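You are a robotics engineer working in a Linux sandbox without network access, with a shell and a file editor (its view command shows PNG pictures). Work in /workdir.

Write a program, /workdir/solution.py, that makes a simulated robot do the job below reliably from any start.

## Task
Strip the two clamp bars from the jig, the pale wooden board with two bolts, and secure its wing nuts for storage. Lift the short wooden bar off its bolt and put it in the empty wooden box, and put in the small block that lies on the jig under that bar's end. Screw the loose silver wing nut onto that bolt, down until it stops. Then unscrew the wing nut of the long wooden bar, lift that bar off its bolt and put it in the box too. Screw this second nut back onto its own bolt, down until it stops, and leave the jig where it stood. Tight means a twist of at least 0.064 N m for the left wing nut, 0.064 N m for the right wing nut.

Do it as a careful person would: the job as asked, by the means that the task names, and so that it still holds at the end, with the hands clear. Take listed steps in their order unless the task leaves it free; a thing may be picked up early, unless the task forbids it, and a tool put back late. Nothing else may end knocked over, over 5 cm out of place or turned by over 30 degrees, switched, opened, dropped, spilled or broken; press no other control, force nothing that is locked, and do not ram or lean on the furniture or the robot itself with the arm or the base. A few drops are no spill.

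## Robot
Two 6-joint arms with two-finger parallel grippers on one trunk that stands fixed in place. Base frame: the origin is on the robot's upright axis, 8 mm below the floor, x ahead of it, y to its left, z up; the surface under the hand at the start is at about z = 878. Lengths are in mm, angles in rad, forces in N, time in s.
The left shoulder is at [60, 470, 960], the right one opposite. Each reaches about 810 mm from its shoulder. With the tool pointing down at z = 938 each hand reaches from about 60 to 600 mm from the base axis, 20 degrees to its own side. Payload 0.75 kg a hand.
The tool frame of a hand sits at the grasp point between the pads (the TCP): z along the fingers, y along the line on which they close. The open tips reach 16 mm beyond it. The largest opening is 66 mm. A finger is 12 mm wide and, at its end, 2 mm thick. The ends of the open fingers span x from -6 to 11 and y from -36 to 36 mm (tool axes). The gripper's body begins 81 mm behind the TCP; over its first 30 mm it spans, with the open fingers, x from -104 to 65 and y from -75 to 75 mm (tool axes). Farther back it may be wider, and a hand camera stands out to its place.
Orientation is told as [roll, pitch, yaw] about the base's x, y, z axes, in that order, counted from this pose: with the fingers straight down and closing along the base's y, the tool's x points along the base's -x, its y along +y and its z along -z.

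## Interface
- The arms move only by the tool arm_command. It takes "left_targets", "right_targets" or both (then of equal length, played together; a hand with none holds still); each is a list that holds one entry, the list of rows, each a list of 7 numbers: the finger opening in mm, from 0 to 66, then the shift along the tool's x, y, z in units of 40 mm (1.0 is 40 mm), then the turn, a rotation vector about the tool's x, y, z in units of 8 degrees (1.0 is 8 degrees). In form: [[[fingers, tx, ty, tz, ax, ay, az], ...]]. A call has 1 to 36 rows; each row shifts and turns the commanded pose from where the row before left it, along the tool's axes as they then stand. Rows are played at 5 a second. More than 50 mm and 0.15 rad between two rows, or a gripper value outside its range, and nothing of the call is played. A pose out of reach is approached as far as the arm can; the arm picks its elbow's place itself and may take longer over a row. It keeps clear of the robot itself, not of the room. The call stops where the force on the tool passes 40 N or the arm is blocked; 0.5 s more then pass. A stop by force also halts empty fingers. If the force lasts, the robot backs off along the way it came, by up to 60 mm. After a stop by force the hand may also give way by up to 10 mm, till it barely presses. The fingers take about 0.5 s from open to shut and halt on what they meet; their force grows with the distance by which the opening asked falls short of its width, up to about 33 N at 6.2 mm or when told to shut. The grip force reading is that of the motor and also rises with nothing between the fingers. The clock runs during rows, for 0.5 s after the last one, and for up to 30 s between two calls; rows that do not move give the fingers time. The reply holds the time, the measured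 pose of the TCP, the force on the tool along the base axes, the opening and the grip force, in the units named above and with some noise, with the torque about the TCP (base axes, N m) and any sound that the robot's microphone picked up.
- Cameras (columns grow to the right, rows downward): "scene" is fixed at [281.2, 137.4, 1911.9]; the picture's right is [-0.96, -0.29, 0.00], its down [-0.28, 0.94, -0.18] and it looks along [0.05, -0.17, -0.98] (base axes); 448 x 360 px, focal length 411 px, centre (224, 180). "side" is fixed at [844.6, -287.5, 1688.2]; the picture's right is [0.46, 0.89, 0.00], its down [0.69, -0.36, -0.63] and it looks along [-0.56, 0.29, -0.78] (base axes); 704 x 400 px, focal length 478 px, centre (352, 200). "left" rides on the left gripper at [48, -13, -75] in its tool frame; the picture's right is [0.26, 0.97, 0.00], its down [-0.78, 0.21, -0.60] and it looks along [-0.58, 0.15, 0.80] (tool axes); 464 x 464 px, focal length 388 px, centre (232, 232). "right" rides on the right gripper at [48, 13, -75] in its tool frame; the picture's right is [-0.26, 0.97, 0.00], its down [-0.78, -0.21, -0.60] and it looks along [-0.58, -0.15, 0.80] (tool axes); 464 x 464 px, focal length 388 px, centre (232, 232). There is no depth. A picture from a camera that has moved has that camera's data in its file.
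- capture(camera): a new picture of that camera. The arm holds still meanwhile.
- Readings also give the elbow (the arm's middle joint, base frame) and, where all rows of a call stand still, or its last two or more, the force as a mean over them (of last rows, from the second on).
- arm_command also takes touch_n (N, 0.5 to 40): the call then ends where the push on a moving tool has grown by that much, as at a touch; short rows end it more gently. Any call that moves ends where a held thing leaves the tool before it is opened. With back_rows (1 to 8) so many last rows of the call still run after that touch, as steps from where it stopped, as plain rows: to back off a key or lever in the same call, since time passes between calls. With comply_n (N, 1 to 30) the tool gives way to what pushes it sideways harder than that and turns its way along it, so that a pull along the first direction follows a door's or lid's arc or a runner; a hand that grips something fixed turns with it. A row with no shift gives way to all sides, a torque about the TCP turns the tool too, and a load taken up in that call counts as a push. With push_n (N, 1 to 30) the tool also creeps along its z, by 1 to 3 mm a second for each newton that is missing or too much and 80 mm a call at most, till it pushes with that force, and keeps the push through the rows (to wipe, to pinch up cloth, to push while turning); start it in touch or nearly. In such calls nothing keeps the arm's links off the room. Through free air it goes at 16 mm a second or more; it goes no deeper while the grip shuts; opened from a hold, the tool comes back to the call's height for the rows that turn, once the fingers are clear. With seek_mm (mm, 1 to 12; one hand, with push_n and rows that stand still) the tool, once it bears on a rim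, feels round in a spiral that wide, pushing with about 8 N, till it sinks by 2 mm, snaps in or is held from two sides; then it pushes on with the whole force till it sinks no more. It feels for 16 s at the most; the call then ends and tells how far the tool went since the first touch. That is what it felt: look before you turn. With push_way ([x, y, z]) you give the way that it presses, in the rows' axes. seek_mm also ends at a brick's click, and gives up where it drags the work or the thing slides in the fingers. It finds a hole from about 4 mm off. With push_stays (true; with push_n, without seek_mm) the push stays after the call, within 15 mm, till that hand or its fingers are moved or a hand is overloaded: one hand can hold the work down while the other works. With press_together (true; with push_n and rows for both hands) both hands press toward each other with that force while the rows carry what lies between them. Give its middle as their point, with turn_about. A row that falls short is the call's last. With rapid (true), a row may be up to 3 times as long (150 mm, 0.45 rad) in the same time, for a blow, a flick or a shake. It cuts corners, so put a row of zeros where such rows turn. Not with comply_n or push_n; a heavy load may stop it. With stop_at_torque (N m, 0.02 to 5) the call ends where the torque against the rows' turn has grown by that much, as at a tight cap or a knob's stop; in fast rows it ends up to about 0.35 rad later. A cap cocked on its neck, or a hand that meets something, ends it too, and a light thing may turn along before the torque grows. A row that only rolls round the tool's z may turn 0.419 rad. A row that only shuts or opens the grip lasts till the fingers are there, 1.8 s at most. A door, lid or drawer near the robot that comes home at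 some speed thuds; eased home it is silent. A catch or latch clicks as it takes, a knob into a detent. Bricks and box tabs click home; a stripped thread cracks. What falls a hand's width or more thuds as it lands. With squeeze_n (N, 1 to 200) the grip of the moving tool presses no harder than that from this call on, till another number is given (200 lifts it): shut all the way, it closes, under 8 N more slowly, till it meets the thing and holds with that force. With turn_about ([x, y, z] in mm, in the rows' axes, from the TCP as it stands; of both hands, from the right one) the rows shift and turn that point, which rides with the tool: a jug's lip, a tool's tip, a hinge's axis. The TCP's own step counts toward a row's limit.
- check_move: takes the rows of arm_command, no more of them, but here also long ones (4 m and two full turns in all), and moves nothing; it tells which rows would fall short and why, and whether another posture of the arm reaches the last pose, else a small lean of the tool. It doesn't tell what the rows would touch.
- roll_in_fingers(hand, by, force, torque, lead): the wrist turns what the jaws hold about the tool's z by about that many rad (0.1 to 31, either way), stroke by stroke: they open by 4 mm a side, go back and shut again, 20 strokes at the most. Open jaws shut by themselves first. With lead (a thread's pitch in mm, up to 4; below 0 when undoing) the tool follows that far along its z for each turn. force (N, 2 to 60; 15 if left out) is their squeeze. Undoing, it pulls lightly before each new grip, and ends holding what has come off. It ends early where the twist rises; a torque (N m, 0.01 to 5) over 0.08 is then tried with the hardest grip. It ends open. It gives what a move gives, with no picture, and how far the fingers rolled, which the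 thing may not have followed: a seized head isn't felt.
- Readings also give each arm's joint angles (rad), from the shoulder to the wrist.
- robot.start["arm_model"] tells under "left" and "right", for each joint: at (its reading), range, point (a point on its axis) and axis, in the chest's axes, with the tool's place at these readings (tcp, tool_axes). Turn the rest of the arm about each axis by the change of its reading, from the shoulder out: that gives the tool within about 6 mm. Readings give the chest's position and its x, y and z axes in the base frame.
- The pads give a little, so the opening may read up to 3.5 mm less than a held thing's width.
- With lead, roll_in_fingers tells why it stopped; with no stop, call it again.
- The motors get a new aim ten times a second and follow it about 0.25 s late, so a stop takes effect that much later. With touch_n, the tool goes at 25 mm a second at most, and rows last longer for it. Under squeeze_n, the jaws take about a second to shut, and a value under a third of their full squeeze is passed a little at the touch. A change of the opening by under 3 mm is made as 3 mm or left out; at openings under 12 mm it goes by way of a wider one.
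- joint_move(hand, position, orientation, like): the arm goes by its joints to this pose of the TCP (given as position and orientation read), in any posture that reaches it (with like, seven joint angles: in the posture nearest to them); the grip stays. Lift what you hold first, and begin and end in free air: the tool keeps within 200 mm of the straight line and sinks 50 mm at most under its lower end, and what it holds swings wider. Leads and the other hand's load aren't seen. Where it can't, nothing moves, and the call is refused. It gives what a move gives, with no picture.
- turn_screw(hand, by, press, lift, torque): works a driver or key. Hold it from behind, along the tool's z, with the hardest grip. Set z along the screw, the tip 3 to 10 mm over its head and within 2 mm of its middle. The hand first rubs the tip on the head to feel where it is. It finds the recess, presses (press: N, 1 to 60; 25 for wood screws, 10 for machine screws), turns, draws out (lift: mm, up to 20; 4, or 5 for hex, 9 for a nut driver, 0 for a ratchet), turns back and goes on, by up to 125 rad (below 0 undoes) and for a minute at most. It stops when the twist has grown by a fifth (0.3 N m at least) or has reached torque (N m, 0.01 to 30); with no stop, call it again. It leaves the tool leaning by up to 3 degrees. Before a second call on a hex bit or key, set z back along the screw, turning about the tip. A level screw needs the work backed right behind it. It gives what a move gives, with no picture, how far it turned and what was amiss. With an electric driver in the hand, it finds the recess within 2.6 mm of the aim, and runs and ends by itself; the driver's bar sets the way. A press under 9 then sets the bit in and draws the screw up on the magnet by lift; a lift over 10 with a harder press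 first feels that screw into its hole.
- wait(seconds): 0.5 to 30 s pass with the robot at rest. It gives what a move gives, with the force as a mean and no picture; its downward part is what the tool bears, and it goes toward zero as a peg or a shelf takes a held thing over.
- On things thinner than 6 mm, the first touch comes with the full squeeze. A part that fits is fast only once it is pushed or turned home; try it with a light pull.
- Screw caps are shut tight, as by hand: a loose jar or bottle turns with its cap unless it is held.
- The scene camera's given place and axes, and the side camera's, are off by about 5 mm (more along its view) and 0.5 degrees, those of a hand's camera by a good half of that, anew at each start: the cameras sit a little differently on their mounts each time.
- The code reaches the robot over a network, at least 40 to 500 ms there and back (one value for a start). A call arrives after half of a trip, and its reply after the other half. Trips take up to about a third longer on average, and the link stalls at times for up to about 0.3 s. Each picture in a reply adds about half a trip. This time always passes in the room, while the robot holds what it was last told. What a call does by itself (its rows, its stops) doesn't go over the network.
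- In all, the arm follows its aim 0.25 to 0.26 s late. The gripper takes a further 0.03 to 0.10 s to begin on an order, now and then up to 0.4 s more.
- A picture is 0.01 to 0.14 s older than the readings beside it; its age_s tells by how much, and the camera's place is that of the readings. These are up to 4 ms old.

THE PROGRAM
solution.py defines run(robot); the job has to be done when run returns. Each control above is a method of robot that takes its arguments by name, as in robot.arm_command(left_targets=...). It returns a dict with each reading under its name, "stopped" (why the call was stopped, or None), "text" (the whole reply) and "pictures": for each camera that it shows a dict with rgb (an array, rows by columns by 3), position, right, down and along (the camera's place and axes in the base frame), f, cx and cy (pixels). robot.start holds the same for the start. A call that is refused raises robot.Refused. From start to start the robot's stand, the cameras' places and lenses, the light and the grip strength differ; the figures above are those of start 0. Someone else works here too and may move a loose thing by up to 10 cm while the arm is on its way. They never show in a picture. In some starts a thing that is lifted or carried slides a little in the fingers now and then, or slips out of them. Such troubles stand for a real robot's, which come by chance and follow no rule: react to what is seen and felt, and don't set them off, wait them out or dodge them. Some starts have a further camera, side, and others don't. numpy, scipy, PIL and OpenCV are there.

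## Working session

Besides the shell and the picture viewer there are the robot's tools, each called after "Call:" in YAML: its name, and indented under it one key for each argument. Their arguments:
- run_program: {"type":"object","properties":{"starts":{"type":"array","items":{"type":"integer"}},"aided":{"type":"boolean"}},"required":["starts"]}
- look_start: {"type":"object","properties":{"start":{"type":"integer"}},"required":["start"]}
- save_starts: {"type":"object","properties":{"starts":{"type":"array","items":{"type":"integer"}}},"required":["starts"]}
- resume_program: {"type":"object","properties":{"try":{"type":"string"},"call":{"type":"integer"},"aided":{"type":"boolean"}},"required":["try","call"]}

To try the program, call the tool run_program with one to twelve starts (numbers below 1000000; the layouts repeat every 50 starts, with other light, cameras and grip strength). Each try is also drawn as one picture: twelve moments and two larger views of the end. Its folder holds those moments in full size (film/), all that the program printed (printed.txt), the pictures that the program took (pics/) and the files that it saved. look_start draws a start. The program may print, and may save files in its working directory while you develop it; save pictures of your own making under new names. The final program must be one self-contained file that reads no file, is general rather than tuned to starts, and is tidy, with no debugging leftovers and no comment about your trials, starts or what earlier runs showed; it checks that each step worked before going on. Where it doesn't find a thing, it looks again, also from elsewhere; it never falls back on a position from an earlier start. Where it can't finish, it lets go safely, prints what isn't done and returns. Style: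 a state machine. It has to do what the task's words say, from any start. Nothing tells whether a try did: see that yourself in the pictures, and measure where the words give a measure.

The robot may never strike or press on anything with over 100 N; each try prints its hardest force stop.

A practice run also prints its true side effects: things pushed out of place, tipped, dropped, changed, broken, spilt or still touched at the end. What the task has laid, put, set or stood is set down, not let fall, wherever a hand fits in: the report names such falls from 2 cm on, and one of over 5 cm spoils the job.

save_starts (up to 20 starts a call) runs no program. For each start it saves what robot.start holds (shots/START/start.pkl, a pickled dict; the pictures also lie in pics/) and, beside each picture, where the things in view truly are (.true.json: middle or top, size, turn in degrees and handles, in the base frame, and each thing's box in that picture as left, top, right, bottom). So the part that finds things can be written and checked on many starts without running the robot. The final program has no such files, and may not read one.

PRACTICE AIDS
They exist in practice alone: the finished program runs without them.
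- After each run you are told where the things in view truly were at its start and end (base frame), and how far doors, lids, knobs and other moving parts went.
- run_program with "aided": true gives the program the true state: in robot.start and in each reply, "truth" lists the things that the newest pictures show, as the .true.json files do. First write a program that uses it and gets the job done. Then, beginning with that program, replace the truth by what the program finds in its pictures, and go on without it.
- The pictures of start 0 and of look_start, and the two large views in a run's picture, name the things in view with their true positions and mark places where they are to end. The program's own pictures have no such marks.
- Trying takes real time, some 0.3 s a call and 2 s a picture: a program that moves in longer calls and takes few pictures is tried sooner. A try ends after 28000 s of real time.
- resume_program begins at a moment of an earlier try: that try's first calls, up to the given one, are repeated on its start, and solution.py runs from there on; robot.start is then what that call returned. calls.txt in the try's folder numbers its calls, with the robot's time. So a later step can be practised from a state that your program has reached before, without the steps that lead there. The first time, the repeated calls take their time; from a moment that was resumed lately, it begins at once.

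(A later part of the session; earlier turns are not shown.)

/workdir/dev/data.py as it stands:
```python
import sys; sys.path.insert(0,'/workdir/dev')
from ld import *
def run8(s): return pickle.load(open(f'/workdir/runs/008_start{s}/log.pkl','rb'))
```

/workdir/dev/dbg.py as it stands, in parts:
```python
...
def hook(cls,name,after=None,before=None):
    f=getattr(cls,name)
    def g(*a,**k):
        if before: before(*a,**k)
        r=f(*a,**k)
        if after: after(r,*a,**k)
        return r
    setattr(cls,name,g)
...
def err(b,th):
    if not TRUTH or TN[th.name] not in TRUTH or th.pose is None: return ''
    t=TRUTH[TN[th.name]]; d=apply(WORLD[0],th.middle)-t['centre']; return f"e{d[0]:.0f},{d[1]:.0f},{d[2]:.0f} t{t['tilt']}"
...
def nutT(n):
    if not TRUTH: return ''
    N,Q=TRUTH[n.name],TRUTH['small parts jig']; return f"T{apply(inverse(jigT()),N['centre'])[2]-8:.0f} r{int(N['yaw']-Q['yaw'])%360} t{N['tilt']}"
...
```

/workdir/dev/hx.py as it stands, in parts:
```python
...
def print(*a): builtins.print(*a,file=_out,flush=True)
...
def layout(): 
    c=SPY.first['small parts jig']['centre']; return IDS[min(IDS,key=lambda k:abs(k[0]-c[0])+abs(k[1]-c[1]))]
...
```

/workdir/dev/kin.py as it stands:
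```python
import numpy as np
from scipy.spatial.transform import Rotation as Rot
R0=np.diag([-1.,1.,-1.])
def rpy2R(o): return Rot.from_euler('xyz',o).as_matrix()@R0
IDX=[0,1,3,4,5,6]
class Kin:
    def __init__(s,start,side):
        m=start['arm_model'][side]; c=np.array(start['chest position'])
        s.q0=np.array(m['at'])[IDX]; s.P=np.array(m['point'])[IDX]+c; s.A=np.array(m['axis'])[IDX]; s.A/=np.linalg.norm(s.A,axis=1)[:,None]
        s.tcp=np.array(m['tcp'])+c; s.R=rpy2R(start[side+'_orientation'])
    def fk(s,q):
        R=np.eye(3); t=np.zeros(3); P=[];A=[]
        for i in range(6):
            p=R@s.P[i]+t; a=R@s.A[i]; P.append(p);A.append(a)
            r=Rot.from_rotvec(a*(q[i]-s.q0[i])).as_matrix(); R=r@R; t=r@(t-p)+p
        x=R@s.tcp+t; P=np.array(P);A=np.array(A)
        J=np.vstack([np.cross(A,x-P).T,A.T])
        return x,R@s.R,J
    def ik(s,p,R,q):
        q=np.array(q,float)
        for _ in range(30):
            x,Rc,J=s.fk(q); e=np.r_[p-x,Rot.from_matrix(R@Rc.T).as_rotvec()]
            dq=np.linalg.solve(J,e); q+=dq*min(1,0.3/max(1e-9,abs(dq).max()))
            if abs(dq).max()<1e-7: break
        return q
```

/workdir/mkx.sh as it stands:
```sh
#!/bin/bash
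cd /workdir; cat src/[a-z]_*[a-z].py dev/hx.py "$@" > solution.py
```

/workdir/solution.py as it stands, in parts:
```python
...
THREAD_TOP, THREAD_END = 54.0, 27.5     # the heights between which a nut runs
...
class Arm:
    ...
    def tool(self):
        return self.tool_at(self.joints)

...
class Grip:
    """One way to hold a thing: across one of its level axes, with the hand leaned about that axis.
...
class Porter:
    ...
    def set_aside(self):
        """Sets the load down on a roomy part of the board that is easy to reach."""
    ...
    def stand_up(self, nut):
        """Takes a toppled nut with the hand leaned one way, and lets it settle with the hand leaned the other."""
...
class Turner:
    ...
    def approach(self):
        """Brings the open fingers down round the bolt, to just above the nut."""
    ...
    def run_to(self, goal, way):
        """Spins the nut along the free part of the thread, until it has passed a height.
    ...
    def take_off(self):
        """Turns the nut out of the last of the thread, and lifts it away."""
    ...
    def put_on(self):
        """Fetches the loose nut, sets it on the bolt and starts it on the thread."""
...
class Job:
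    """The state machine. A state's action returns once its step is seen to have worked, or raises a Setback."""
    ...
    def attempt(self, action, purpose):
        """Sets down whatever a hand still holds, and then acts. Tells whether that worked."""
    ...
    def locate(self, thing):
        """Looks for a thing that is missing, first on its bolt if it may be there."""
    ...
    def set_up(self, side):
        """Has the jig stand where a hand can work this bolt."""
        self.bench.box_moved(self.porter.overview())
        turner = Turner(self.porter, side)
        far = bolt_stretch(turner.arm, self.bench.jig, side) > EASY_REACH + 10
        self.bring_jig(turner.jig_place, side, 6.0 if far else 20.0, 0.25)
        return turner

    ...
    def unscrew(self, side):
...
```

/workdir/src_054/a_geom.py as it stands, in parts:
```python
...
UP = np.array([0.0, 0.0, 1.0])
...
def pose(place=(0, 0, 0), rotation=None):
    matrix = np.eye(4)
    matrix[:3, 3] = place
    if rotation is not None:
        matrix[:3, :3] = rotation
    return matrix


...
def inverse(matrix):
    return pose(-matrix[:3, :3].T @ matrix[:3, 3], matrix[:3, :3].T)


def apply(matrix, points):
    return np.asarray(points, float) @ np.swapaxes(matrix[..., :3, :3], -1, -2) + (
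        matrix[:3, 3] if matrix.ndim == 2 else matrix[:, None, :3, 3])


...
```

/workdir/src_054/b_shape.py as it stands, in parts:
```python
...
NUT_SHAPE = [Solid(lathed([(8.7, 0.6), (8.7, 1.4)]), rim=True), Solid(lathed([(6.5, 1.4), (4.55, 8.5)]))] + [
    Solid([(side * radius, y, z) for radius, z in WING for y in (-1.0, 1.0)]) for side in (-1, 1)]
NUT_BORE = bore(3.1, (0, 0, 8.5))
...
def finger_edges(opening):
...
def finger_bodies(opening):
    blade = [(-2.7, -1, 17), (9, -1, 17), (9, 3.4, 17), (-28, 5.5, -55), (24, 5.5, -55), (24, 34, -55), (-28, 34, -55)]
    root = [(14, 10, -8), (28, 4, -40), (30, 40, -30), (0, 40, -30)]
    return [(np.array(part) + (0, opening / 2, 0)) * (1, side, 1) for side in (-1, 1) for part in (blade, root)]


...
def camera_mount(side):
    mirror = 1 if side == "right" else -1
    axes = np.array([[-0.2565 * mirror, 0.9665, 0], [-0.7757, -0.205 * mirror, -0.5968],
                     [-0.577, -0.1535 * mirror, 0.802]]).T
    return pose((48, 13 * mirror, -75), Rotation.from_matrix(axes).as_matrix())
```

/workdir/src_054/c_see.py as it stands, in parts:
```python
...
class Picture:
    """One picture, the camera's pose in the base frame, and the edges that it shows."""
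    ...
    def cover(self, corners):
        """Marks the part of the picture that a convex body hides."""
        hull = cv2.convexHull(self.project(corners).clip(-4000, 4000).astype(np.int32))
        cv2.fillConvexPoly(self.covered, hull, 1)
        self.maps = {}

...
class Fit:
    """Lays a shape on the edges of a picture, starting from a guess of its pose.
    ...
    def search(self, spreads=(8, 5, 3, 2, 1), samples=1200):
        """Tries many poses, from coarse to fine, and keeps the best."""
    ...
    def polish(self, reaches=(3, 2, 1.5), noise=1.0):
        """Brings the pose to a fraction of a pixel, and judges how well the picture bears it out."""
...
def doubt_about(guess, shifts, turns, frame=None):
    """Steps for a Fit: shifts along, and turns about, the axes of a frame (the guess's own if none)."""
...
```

View /tmp/a.png

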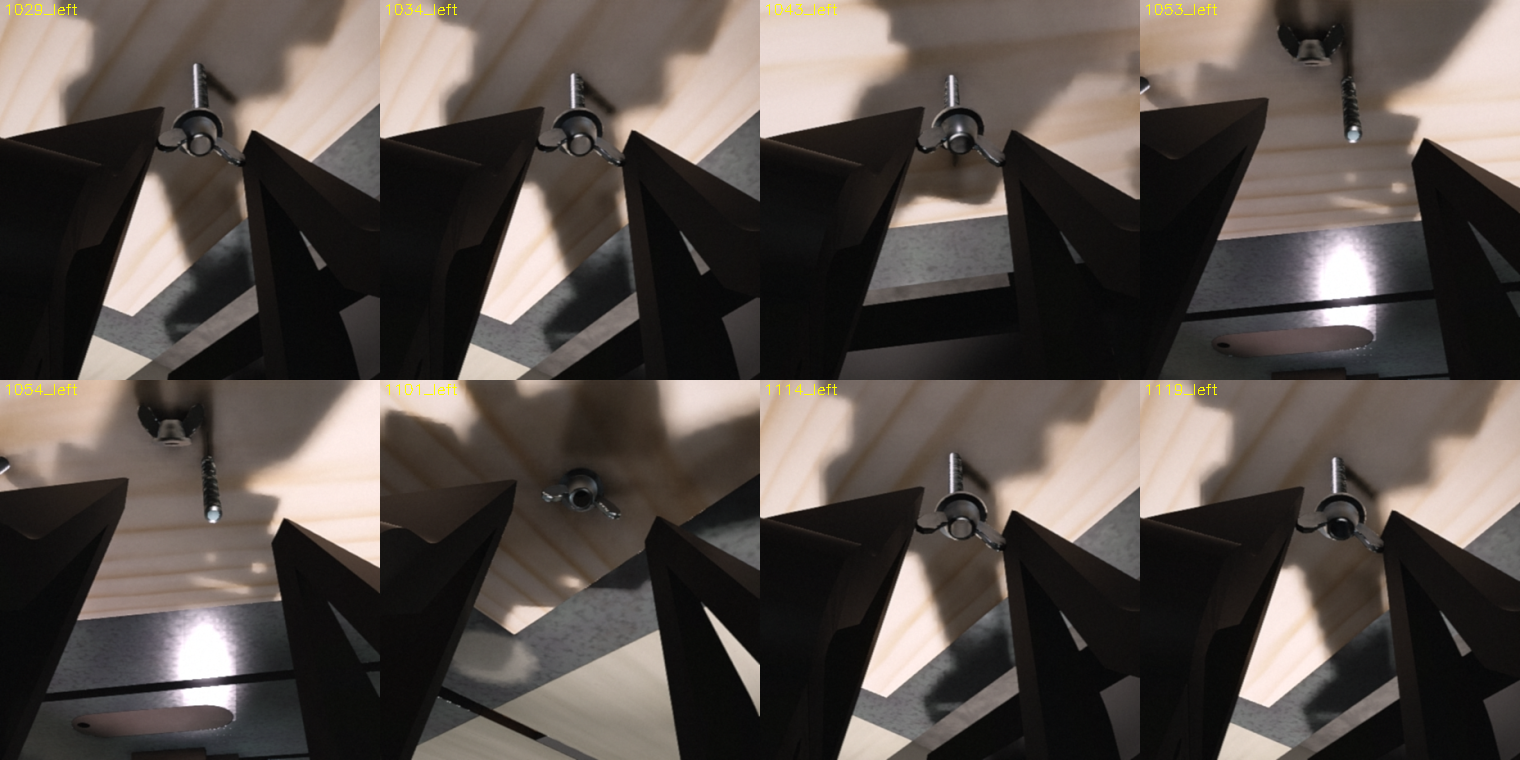

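```bash
cd /workdir/dev && head -20 eng.py && cat > hp.py <<'EOF'
from eng import *
import json
def load(run,s,n):
    f=glob.glob(f'/workdir/runs/{run}_start{s}/pics/{n:03d}_*.png')[0]; d=json.load(open(f[:-3]+'json')); d['rgb']=cv2.imread(f)[...,::-1].copy()
    return Picture(d),('left' if 'left' in f.split('/')[-1] else 'right')
def held(run,s,n):
    P,side=load(run,s,n); P.camera=camera_mount(side); tool=np.eye(4)
    lever=doubt_about(tool,np.ones(3),np.ones(3),pose(P.camera[:3,3]))
    F=Fit(P,finger_edges(28.2),tool,lever@np.diag([3,3,3,.004,.004,.004]),.04).search((8,5,3,2,1),1500).polish()
    P.camera=inverse(F.pose)@P.camera
    for b in finger_bodies(28.2): P.cover(b)
    g=pose((0,0,18),np.array([[0,1,0],[1,0,0],[0,0,-1.]]))
    N=Fit(P,NUT_SHAPE+[NUT_BORE],g,doubt_about(g,(2.5,.5,2.5),(.02,.08,.04),pose(UP*10)),.05,spacing=3).search().polish()
    return N,F
if __name__=='__main__':
  for a in sys.argv[1:]:
    run,s,ns=a.split(':')
    for n in ns.split(','):
        N,F=held(run,s,int(n)); print(s,n,f'{F.support:.2f} {N.support:.2f}',N.pose[:3,3].round(1),'tips',apply(N.pose,[(14.7,0,12),(-14.7,0,12)]).round(1).tolist())
EOF
python3 hp.py 054:925:155,160 050:814:1029,1034,1114,1119; cat ../runs/04[678]_*/out.txt | grep -a -A1 "^  [0-9]* jig" | grep -a " held " | python3 -c "
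import sys,re,numpy as np
R=np.array([[*map(float,re.search(r'\[(.*?)\]',l).group(1).split()),float(l.split(']')[1].split()[0])] for l in sys.stdin]); print(len(R))
for q in (0,5,25,50,75,95,100): print(q,np.percentile(R,q,axis=0).round(1))"
```

```text
import glob
for _f in ('a_geom','b_shape','c_see'): exec(open(f'/workdir/src/{_f}.py').read())
import sys,pickle,time; sys.path.insert(0,'/workdir/dev')
from data import *
from vis0 import truth,start
from kin import rpy2R,Kin,IDX
def nominal(side):
    s=1 if side=='right' else -1
    M=np.array([[-.2565*s,.9665,0],[-.7757,-.205*s,-.5968],[-.577,-.1535*s,.802]]).T
    U,_,V=np.linalg.svd(M); return pose([48,13.*s,-75],U@V)
_m,_cams=pickle.load(open('/workdir/dev/fingers.pkl','rb'))
def mount(s,side):
    c=_cams[f'{s}{side}']; return nudged(nominal(side),c)
def toolpose(st,side): return pose(st[side+'_position'],rpy2R(st[side+'_orientation']))
def fingers(w):
    out=[]
    for s in(-1,1):
        out.append(np.array([[x,s*(w/2+y),z] for x,y,z in [(-2.7,-1,17),(9,-1,17),(9,3.4,17),(-28,5.5,-55),(24,5.5,-55),(24,34,-55),(-28,34,-55)]]))
        out.append(np.array([[x,s*(w/2+y),z] for x,y,z in [(14,10,-8),(28,4,-40),(30,40,-30),(0,40,-30)]]))
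    return out
925 155 0.75 0.71 [-0.5  0.3 18.6] tips [[-0.4, 15.0, 6.6], [-0.5, -14.4, 6.6]]
925 160 0.80 0.72 [-0.5  0.3 18.5] tips [[-0.4, 15.1, 6.5], [-0.4, -14.3, 6.5]]
814 1029 0.95 0.55 [ 0.4 -1.1 22.1] tips [[0.1, 14.0, 10.6], [0.1, -15.4, 9.6]]
814 1034 0.95 0.55 [ 0.2 -1.2 22.4] tips [[-0.0, 14.0, 11.1], [-0.0, -15.4, 9.8]]
814 1114 0.95 0.69 [-0.7 -0.1 21.9] tips [[-0.8, 14.8, 10.2], [-0.5, -14.6, 9.6]]
814 1119 0.93 0.71 [-1.6 -0.1 23. ] tips [[-2.1, 14.7, 11.1], [-1.0, -14.7, 10.9]]
165
0 [-3.5 -1.7 17.8 -7. ]
5 [-1.3 -0.5 19.  -1. ]
25 [-0.6 -0.3 20.1  0. ]
50 [-0.3 -0.1 21.3  0. ]
75 [ 0.3  0.  22.3  1. ]
95 [ 1.   0.3 25.   1. ]
100 [ 1.8  2.  27.1  4. ]
```

```bash
cd /workdir; grep -a -B5 "askew" runs/04[678]_*/out.txt | grep -a "held\|askew\|picked" | sed -E 's/runs.//; s/_start/:/; s/.out.txt//; s/setback.*/ASKEW/; s/  */ /g; s/ jig.*//' | cut -c1-100; cd dev; ls ../runs/054_start916/pics | grep png | sort -n | tr '\n' ' ' | sed 's/.png//g; s/_left/l/g; s/_right/r/g; s/_scene/S/g' | cut -c1-1100
```

```text
047:603-777/1496 picked left wing nut l 0.0 28.1 [ 0.3 0. 20.1]
047:603- 80 held m0.38 s0.46 v0.86 [-0.2 -1.3 22.3] -1 e1,1,-1 t15
047:603:ASKEW
047:607-176/328 picked right wing nut l 0.0 28.1 [-0.6 0. 19.4]
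047:607- 40 held NO m0.32 s0.40 v0.87 [-0.6 0. 19.4] 0 e-1,-2,3 t18
047:607:ASKEW
047:607-206/382 picked right wing nut l 0.0 28.1 [-0. 0. 20.7]
047:607- 46 held m0.40 s0.54 v0.86 [-0.3 -1.2 21.1] 2 e-0,-1,1 t13
047:607:ASKEW
047:607-922/1614 picked left wing nut l 0.0 28.1 [ 0.1 0. 19. ]
047:607- 86 held NO m0.19 s0.30 v0.87 [ 0.1 0. 19. ] 0 e-1,-2,-0 t32
047:607:ASKEW
047:607-949/1663 picked left wing nut l 0.0 28.1 [-0.8 0. 19.4]
047:607- 92 held NO m0.18 s0.28 v0.87 [-0.8 0. 19.4] 1 e-1,-2,-2 t33
047:607:ASKEW
047:613-784/1216 picked left wing nut l 0.0 28.1 [-0.6 0. 21.2]
047:613- 75 held m0.33 s0.44 v0.88 [-3.5 -1.7 26.8] 3 e0,2,-6 t19
047:613:ASKEW
048:615-135/257 picked right wing nut r 0.0 28.0 [ 0.4 0. 21.3]
048:615- 35 held m0.36 s0.45 v0.85 [-0.8 2. 22.6] 2 e3,-1,1 t17
048:615:ASKEW
048:615-168/322 picked right wing nut r 0.0 28.0 [-0.6 0. 20.9]
048:615- 41 held m0.38 s0.49 v0.86 [-1.8 1.5 21.5] 2 e2,-1,-0 t14
048:615:ASKEW
048:618-106/226 picked right wing nut r 0.0 28.0 [ 0.1 0. 20.7]
048:618- 34 held m0.41 s0.60 v0.85 [-0.1 1.2 20.7] 0 e-1,-1,2 t11
048:618:ASKEW
048:623-928/1374 picked left wing nut l 0.0 28.2 [ 2.6 0. 20.9]
048:623- 84 held m0.37 s0.51 v0.87 [-0.8 -1.5 25.8] 2 e1,1,-3 t16
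048:623:ASKEW
048:623-963/1436 picked left wing nut l 0.0 28.2 [-0.2 0. 20.1]
048:623- 90 held m0.41 s0.58 v0.88 [-0.4 -1.3 21.3] 1 e1,-0,1 t12
048:623:ASKEW
048:635-830/1361 picked left wing nut l 0.0 28.1 [-0.3 0. 18.7]
048:635- 78 held m0.35 s0.50 v0.87 [-0.6 1.5 20.1] -2 e0,-1,-1 t8
048:635:ASKEW
048:635-880/1446 picked left wing nut l 0.0 28.1 [-0.2 0. 21.7]
048:635- 86 held m0.36 s0.49 v0.88 [-1.8 -1.6 27.1] 1 e1,1,-6 t16
048:635:ASKEW
048:651- 34 held m0.42 s0.60 v0.88 [-1.1 0.9 25.6] 1 e-0,0,-0 t1
048:651- 41 held m0.38 s0.50 v0.86 [ 1.8 1.2 25. ] -7 e-1,-0,-0 t17
048:651:ASKEW
048:657-165/297 picked right wing nut l 0.0 28.4 [-0.2 0. 20.7]
048:657- 40 held m0.39 s0.51 v0.87 [-0.9 -1.4 23.3] 2 e-1,-1,1 t14
048:657:ASKEW
000l 000r 000S 000_side 004S 007r 009r 012r 016l 018l 019S 020S 022l 026r 031r 044S 046r 056r 057S 060r 062r 065r 068r 072r 083S 085r 094r 095S 097r 100r 102r 105r 107r 110r 112r 115r 117r 120r 124r 137r 143r 150S 154r 156r 162r 176r 180r 190r 194r 198r 209r 224r 230r 238r 250r 265r 275r 286r 296r 311r 320r 330r 339r 349r 358r 368r 377r 387r 396r 406r 411r 440r 457r 475r 492r 509r 510S 516r 527l 537l 547l 558l 567l 576l 586l 596l 606l 616l 625l 634l 644l 654l 663l 678l 694l 708l 718l 733l 747l 758l 767l 777l 782l 792l 794l 796l 802l 809S 813l 815l 819l 828l 839r 843r 853S 855r 864r 865S 867r 871l 876l 890l 897l 904S 908l 910l 914l 926l 932l 939S 943l 945l 950l 961l 967l 972S 976l 978l 982l 995l 1000l 1006l 1011S 1015l 1017l 1021l 1034l 1039l 1048l 1051l 1056l 1072l 1081l 1090l 1099l 1108l 1117l 1127l 1136l 1145l 1154l 1163l 1172l 1182l 1191l 1200l 1209l 1218l 1227l 1256l 1273l 1290l 1308l 1325l 1342l 1348l 1351l 1363l 
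```

```bash
cd /workdir && cat > dev/x16.py <<'EOF'
# practice: start the nut on its bolt and take it off again, several times
V=[0.,False]
_gi=Grip.__init__
def gi(g,th,axis,*a,**k):
    _gi(g,th,axis,*a,**k)
    if th.is_nut and not th.face and axis==0:
        g.tool=g.tool@pose((-V[0],0,0))
        if V[1]: g.squeezes=[7.,200.]
Grip.__init__=gi
def a_grip(r,a,o,sq=None):
    n=JOB.bench.nuts['right']
    if o==0 and sys._getframe(2).f_code.co_name=='pick' and sys._getframe(2).f_locals['thing'] is n:
        print('  SHUT',sq,a.side[0],a.opening,'at',apply(inverse(a.tool),n.pose[:3,3]),err(JOB.bench,n))
hook(Arm,'grip',a_grip)
def main(robot):
    global JOB
    J=JOB=Job(robot); b,p=J.bench,J.porter; n=b.nuts['right']
    for s in list(State)[:3]:
        if not any(J.attempt(J.actions[s],'s') for _ in range(4)): return
    TU=[None]
    def on():
        t=TU[0]=J.set_up('right'); J.locate(n)
        if n.face: p.stand_up(n)
        t.approach() if n.bolt else t.put_on()
    def off():
        t=TU[0]; t.run_to(THREAD_TOP-1,-1); t.take_off(); p.set_aside()
    for k in range(8):
        V[:]=[(0.,False),(1.5,True),(0.,True),(1.5,False)][(k+layout())%4]
        print('CYCLE',k,*V)
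        for i in range(4):
            if J.attempt(on,'on'): break
        else: break
        print('GOT',*V,i+1,nutT(n))
        if not J.attempt(off,'off'): any(J.attempt(lambda:J.unscrew('right'),'off') for _ in range(2))
EOF
./mkx.sh dev/dbg.py dev/x16.py && python3 -m py_compile solution.py
```

```text
(no output)
```

Call:
run_program:
  starts: [925,814,916,607,615,623,635,651]
  aided: true

```text
start 925: the program ran to its end; ended at 1346 s after 741 calls; force stops 1, the hardest at 40 N; side effects: none; picture: runs/055_start925/film.png
truly, at the start (base frame, mm): short hold-down bar middle [356.0, -11.0, 901.0], turned -33.0 degrees; kit box top [390.0, -208.0, 872.0], turned -92.0 degrees; heel block middle [370.0, -37.0, 891.0], turned -61.0 degrees; small parts jig middle [376.0, 123.0, 902.0], turned -92.0 degrees; long hold-down bar middle [367.0, 91.0, 889.0], turned -38.0 degrees; kit box middle [390.0, -208.0, 897.0], turned -92.0 degrees; left wing nut middle [369.0, 88.0, 918.0], turned -92.0 degrees; right wing nut middle [263.0, -105.0, 875.0], turned -92.0 degrees; pine offcut middle [530.0, -280.0, 877.0], turned -127.0 degrees; pine offcut middle [537.0, -327.0, 874.0], turned -10.0 degrees; pine offcut middle [531.0, -368.0, 882.0], turned 135.0 degrees
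truly, at the end (base frame, mm): short hold-down bar middle [409.0, -241.0, 878.0], turned 90.0 degrees; kit box top [390.0, -208.0, 872.0], turned -91.0 degrees; heel block middle [416.0, -146.0, 879.0], turned -90.0 degrees; small parts jig middle [370.0, 112.0, 902.0], turned -95.0 degrees; long hold-down bar middle [360.0, 81.0, 889.0], turned -41.0 degrees; right wing nut middle [360.0, -3.0, 891.0], turned 120.0 degrees; left wing nut middle [362.0, 78.0, 918.0], turned -95.0 degrees; kit box middle [390.0, -208.0, 897.0], turned -91.0 degrees; pine offcut middle [530.0, -280.0, 877.0], turned -127.0 degrees; table insert middle [695.0, -36.0, 862.0], turned -92.0 degrees; pine offcut middle [537.0, -327.0, 874.0], turned -10.0 degrees; pine offcut middle [531.0, -368.0, 882.0], turned 135.0 degrees; shortest gable log middle [795.0, -39.0, 874.0], turned -92.0 degrees

start 814: the program ran to its end; ended at 1729 s after 1000 calls; force stops 0; side effects: hold down was dragged, not carried; picture: runs/055_start814/film.png
truly, at the start (base frame, mm): short hold-down bar middle [440.0, 8.0, 910.0], turned -32.0 degrees; kit box top [476.0, -189.0, 880.0], turned -91.0 degrees; heel block middle [454.0, -18.0, 899.0], turned -61.0 degrees; small parts jig middle [458.0, 142.0, 910.0], turned -91.0 degrees; long hold-down bar middle [450.0, 110.0, 897.0], turned -37.0 degrees; right wing nut middle [348.0, -87.0, 884.0], turned -91.0 degrees; left wing nut middle [452.0, 107.0, 926.0], turned -91.0 degrees; kit box middle [476.0, -189.0, 905.0], turned -91.0 degrees; pine offcut middle [621.0, -258.0, 886.0], turned 144.0 degrees
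truly, at the end (base frame, mm): short hold-down bar middle [504.0, -146.0, 887.0], turned 89.0 degrees; kit box top [477.0, -189.0, 880.0], turned -91.0 degrees; heel block middle [509.0, -246.0, 888.0], turned -91.0 degrees; small parts jig middle [426.0, 160.0, 910.0], turned -93.0 degrees; long hold-down bar middle [416.0, 128.0, 897.0], turned -42.0 degrees; right wing nut middle [383.0, 43.0, 897.0], turned 17.0 degrees; left wing nut middle [418.0, 126.0, 926.0], turned -94.0 degrees; kit box middle [477.0, -189.0, 905.0], turned -91.0 degrees; pine offcut middle [621.0, -258.0, 886.0], turned 144.0 degrees; table insert middle [779.0, -13.0, 871.0], turned -91.0 degrees; pine offcut middle [615.0, -351.0, 883.0], turned -134.0 degrees; pine offcut middle [625.0, -306.0, 883.0], turned -10.0 degrees; sanding block middle [621.0, -531.0, 890.0], turned -83.0 degrees

start 916: the program ran to its end; ended at 1158 s after 680 calls; force stops 0; side effects: none; picture: runs/055_start916/film.png
truly, at the start (base frame, mm): short hold-down bar middle [384.0, -57.0, 900.0], turned -35.0 degrees; kit box top [411.0, -256.0, 870.0], turned -94.0 degrees; heel block middle [397.0, -84.0, 889.0], turned -63.0 degrees; small parts jig middle [408.0, 75.0, 900.0], turned -94.0 degrees; long hold-down bar middle [399.0, 44.0, 887.0], turned -40.0 degrees; right wing nut middle [287.0, -148.0, 874.0], turned -94.0 degrees; kit box middle [411.0, -256.0, 895.0], turned -94.0 degrees; left wing nut middle [400.0, 41.0, 916.0], turned -94.0 degrees; pine offcut middle [550.0, -334.0, 873.0], turned -129.0 degrees; pine offcut middle [553.0, -383.0, 875.0], turned -12.0 degrees; pine offcut middle [542.0, -424.0, 873.0], turned -137.0 degrees
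truly, at the end (base frame, mm): short hold-down bar middle [436.0, -299.0, 877.0], turned -94.0 degrees; kit box top [411.0, -256.0, 870.0], turned -93.0 degrees; heel block middle [446.0, -211.0, 878.0], turned -91.0 degrees; small parts jig middle [409.0, 62.0, 900.0], turned -94.0 degrees; long hold-down bar middle [399.0, 31.0, 887.0], turned -42.0 degrees; right wing nut middle [396.0, -49.0, 890.0], turned -59.0 degrees; left wing nut middle [401.0, 28.0, 916.0], turned -95.0 degrees; kit box middle [411.0, -256.0, 895.0], turned -93.0 degrees; pine offcut middle [550.0, -334.0, 873.0], turned -129.0 degrees; table insert middle [721.0, -94.0, 861.0], turned -94.0 degrees; pine offcut middle [553.0, -383.0, 875.0], turned -12.0 degrees; pine offcut middle [542.0, -424.0, 873.0], turned -137.0 degrees; shortest gable log middle [821.0, -100.0, 873.0], turned -94.0 degrees

start 607: the program ran to its end; ended at 1678 s after 926 calls; force stops 0; side effects: none; picture: runs/055_start607/film.png
truly, at the start (base frame, mm): short hold-down bar middle [439.0, 65.0, 900.0], turned -34.0 degrees; kit box top [468.0, -133.0, 870.0], turned -93.0 degrees; heel block middle [452.0, 39.0, 889.0], turned -63.0 degrees; small parts jig middle [462.0, 198.0, 900.0], turned -93.0 degrees; long hold-down bar middle [453.0, 166.0, 887.0], turned -39.0 degrees; right wing nut middle [343.0, -26.0, 874.0], turned -93.0 degrees; left wing nut middle [454.0, 164.0, 916.0], turned -93.0 degrees; kit box middle [468.0, -133.0, 895.0], turned -93.0 degrees; pine offcut middle [609.0, -210.0, 873.0], turned -128.0 degrees; pine offcut middle [608.0, -254.0, 878.0], turned -102.0 degrees
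truly, at the end (base frame, mm): short hold-down bar middle [491.0, -177.0, 877.0], turned -93.0 degrees; kit box top [468.0, -133.0, 870.0], turned -93.0 degrees; heel block middle [499.0, -89.0, 878.0], turned 88.0 degrees; small parts jig middle [437.0, 192.0, 900.0], turned -91.0 degrees; long hold-down bar middle [429.0, 161.0, 887.0], turned -40.0 degrees; right wing nut middle [400.0, 75.0, 887.0], turned -160.0 degrees; left wing nut middle [430.0, 158.0, 916.0], turned -91.0 degrees; kit box middle [468.0, -133.0, 895.0], turned -93.0 degrees; pine offcut middle [609.0, -210.0, 873.0], turned -128.0 degrees; table insert middle [777.0, 32.0, 860.0], turned -93.0 degrees; pine offcut middle [608.0, -254.0, 878.0], turned -102.0 degrees; pine offcut middle [605.0, -296.0, 880.0], turned 134.0 degrees; sanding block middle [601.0, -480.0, 880.0], turned -85.0 degrees

start 615: the program ran to its end; ended at 1756 s after 1014 calls; force stops 8, the hardest at 40 N; side effects: jig is still touched; hold down was dragged, not carried; picture: runs/055_start615/film.png
truly, at the start (base frame, mm): short hold-down bar middle [532.0, -61.0, 910.0], turned -32.0 degrees; kit box top [570.0, -258.0, 880.0], turned -90.0 degrees; heel block middle [546.0, -87.0, 899.0], turned -60.0 degrees; small parts jig middle [549.0, 72.0, 910.0], turned -90.0 degrees; long hold-down bar middle [541.0, 40.0, 897.0], turned -37.0 degrees; right wing nut middle [440.0, -157.0, 884.0], turned -90.0 degrees; left wing nut middle [543.0, 38.0, 926.0], turned -90.0 degrees; kit box middle [570.0, -258.0, 905.0], turned -90.0 degrees
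truly, at the end (base frame, mm): short hold-down bar middle [594.0, -221.0, 887.0], turned 89.0 degrees; kit box top [566.0, -269.0, 880.0], turned -90.0 degrees; heel block middle [601.0, -310.0, 888.0], turned -89.0 degrees; small parts jig middle [517.0, 41.0, 910.0], turned -99.0 degrees; long hold-down bar middle [505.0, 11.0, 897.0], turned -44.0 degrees; right wing nut middle [485.0, -112.0, 899.0], turned -167.0 degrees; left wing nut middle [506.0, 8.0, 926.0], turned -100.0 degrees; kit box middle [566.0, -269.0, 905.0], turned -90.0 degrees; pine offcut middle [715.0, -326.0, 886.0], turned 145.0 degrees; pine offcut middle [719.0, -374.0, 883.0], turned -9.0 degrees; pine offcut middle [710.0, -419.0, 883.0], turned -134.0 degrees; table insert middle [871.0, -79.0, 870.0], turned -90.0 degrees

start 623: the program ran to its end; ended at 1365 s after 881 calls; force stops 2, the hardest at 40 N; side effects: jig is still touched; hold down was dragged, not carried; picture: runs/055_start623/film.png
truly, at the start (base frame, mm): short hold-down bar middle [479.0, -36.0, 913.0], turned -37.0 degrees; kit box top [498.0, -235.0, 884.0], turned -96.0 degrees; heel block middle [491.0, -63.0, 903.0], turned -65.0 degrees; small parts jig middle [508.0, 95.0, 914.0], turned -96.0 degrees; long hold-down bar middle [497.0, 64.0, 901.0], turned -42.0 degrees; right wing nut middle [379.0, -123.0, 887.0], turned -96.0 degrees; left wing nut middle [499.0, 61.0, 930.0], turned -96.0 degrees; kit box middle [498.0, -235.0, 909.0], turned -96.0 degrees
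truly, at the end (base frame, mm): short hold-down bar middle [520.0, -295.0, 890.0], turned 84.0 degrees; kit box top [493.0, -255.0, 884.0], turned -96.0 degrees; heel block middle [536.0, -189.0, 891.0], turned 84.0 degrees; small parts jig middle [475.0, 67.0, 914.0], turned -102.0 degrees; long hold-down bar middle [461.0, 37.0, 901.0], turned -50.0 degrees; right wing nut middle [405.0, -48.0, 900.0], turned -129.0 degrees; left wing nut middle [462.0, 34.0, 930.0], turned -103.0 degrees; kit box middle [493.0, -255.0, 909.0], turned -96.0 degrees; pine offcut middle [632.0, -317.0, 889.0], turned -131.0 degrees; pine offcut middle [637.0, -365.0, 886.0], turned -15.0 degrees; table insert middle [815.0, -86.0, 874.0], turned -96.0 degrees

start 635: the program ran to its end; ended at 1338 s after 754 calls; force stops 2, the hardest at 40 N; side effects: none; picture: runs/055_start635/film.png
truly, at the start (base frame, mm): short hold-down bar middle [460.0, -51.0, 907.0], turned -38.0 degrees; kit box top [476.0, -250.0, 878.0], turned -97.0 degrees; heel block middle [471.0, -78.0, 896.0], turned -66.0 degrees; small parts jig middle [491.0, 80.0, 907.0], turned -97.0 degrees; long hold-down bar middle [480.0, 49.0, 895.0], turned -43.0 degrees; right wing nut middle [358.0, -136.0, 881.0], turned -97.0 degrees; left wing nut middle [481.0, 47.0, 923.0], turned -97.0 degrees; kit box middle [476.0, -250.0, 903.0], turned -97.0 degrees
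truly, at the end (base frame, mm): short hold-down bar middle [498.0, -292.0, 884.0], turned 86.0 degrees; kit box top [475.0, -250.0, 878.0], turned -96.0 degrees; heel block middle [513.0, -196.0, 885.0], turned 84.0 degrees; small parts jig middle [487.0, 63.0, 907.0], turned -95.0 degrees; long hold-down bar middle [477.0, 32.0, 895.0], turned -43.0 degrees; right wing nut middle [470.0, -60.0, 899.0], turned 14.0 degrees; left wing nut middle [478.0, 29.0, 923.0], turned -95.0 degrees; kit box middle [475.0, -250.0, 903.0], turned -96.0 degrees; pine offcut middle [611.0, -336.0, 880.0], turned -132.0 degrees; pine offcut middle [612.0, -381.0, 880.0], turned -15.0 degrees; table insert middle [795.0, -105.0, 868.0], turned -97.0 degrees; pine offcut middle [598.0, -425.0, 880.0], turned -140.0 degrees

start 651: the program ran to its end; ended at 1563 s after 955 calls; force stops 1, the hardest at 40 N; side effects: none; picture: runs/055_start651/film.png
truly, at the start (base frame, mm): short hold-down bar middle [410.0, 109.0, 895.0], turned -26.0 degrees; kit box top [468.0, -83.0, 866.0], turned -84.0 degrees; heel block middle [427.0, 84.0, 884.0], turned -54.0 degrees; small parts jig middle [412.0, 243.0, 895.0], turned -84.0 degrees; long hold-down bar middle [408.0, 211.0, 883.0], turned -31.0 degrees; right wing nut middle [329.0, 4.0, 869.0], turned -84.0 degrees; left wing nut middle [410.0, 208.0, 911.0], turned -84.0 degrees; kit box middle [468.0, -83.0, 891.0], turned -84.0 degrees; pine offcut middle [619.0, -138.0, 868.0], turned -119.0 degrees; pine offcut middle [630.0, -182.0, 868.0], turned -3.0 degrees; pine offcut middle [625.0, -228.0, 868.0], turned -128.0 degrees
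truly, at the end (base frame, mm): short hold-down bar middle [499.0, -106.0, 872.0], turned 97.0 degrees; kit box top [464.0, -78.0, 866.0], turned -84.0 degrees; heel block middle [490.0, -8.0, 873.0], turned -91.0 degrees; small parts jig middle [398.0, 236.0, 895.0], turned -84.0 degrees; long hold-down bar middle [394.0, 202.0, 883.0], turned -32.0 degrees; right wing nut middle [377.0, 115.0, 883.0], turned -153.0 degrees; left wing nut middle [396.0, 201.0, 911.0], turned -84.0 degrees; kit box middle [464.0, -78.0, 891.0], turned -84.0 degrees; pine offcut middle [619.0, -138.0, 868.0], turned -119.0 degrees; table insert middle [749.0, 127.0, 856.0], turned -84.0 degrees; pine offcut middle [630.0, -182.0, 868.0], turned -3.0 degrees; pine offcut middle [625.0, -228.0, 868.0], turned -128.0 degrees; sanding block middle [652.0, -406.0, 876.0], turned -76.0 degrees
```

```bash
cd /workdir; ls; diff -r src src_054 && echo same; wc -l src/*; ls runs | tail -12; cat dev/x16.py
```

```text
__pycache__
dev
mkx.sh
o.sh
o2.sh
pics
runs
s.sh
shots
solution.py
src
src_029
src_031
src_035
src_038
src_043
src_046
src_049
src_054
start0
same
    87 src/a_geom.py
   185 src/b_shape.py
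   219 src/c_see.py
   343 src/d_arm.py
   344 src/e_bench.py
   504 src/f_move.py
   262 src/g_nuts.py
   184 src/h_job.py
  2128 total
054_start922
054_start924
054_start925
054_start928
055_start607
055_start615
055_start623
055_start635
055_start651
055_start814
055_start916
055_start925
# practice: start the nut on its bolt and take it off again, several times
V=[0.,False]
_gi=Grip.__init__
def gi(g,th,axis,*a,**k):
    _gi(g,th,axis,*a,**k)
    if th.is_nut and not th.face and axis==0:
        g.tool=g.tool@pose((-V[0],0,0))
        if V[1]: g.squeezes=[7.,200.]
Grip.__init__=gi
def a_grip(r,a,o,sq=None):
    n=JOB.bench.nuts['right']
    if o==0 and sys._getframe(2).f_code.co_name=='pick' and sys._getframe(2).f_locals['thing'] is n:
        print('  SHUT',sq,a.side[0],a.opening,'at',apply(inverse(a.tool),n.pose[:3,3]),err(JOB.bench,n))
hook(Arm,'grip',a_grip)
def main(robot):
    global JOB
    J=JOB=Job(robot); b,p=J.bench,J.porter; n=b.nuts['right']
    for s in list(State)[:3]:
        if not any(J.attempt(J.actions[s],'s') for _ in range(4)): return
    TU=[None]
    def on():
        t=TU[0]=J.set_up('right'); J.locate(n)
        if n.face: p.stand_up(n)
        t.approach() if n.bolt else t.put_on()
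    def off():
        t=TU[0]; t.run_to(THREAD_TOP-1,-1); t.take_off(); p.set_aside()
    for k in range(8):
        V[:]=[(0.,False),(1.5,True),(0.,True),(1.5,False)][(k+layout())%4]
        print('CYCLE',k,*V)
        for i in range(4):
            if J.attempt(on,'on'): break
        else: break
        print('GOT',*V,i+1,nutT(n))
        if not J.attempt(off,'off'): any(J.attempt(lambda:J.unscrew('right'),'off') for _ in range(2))
```

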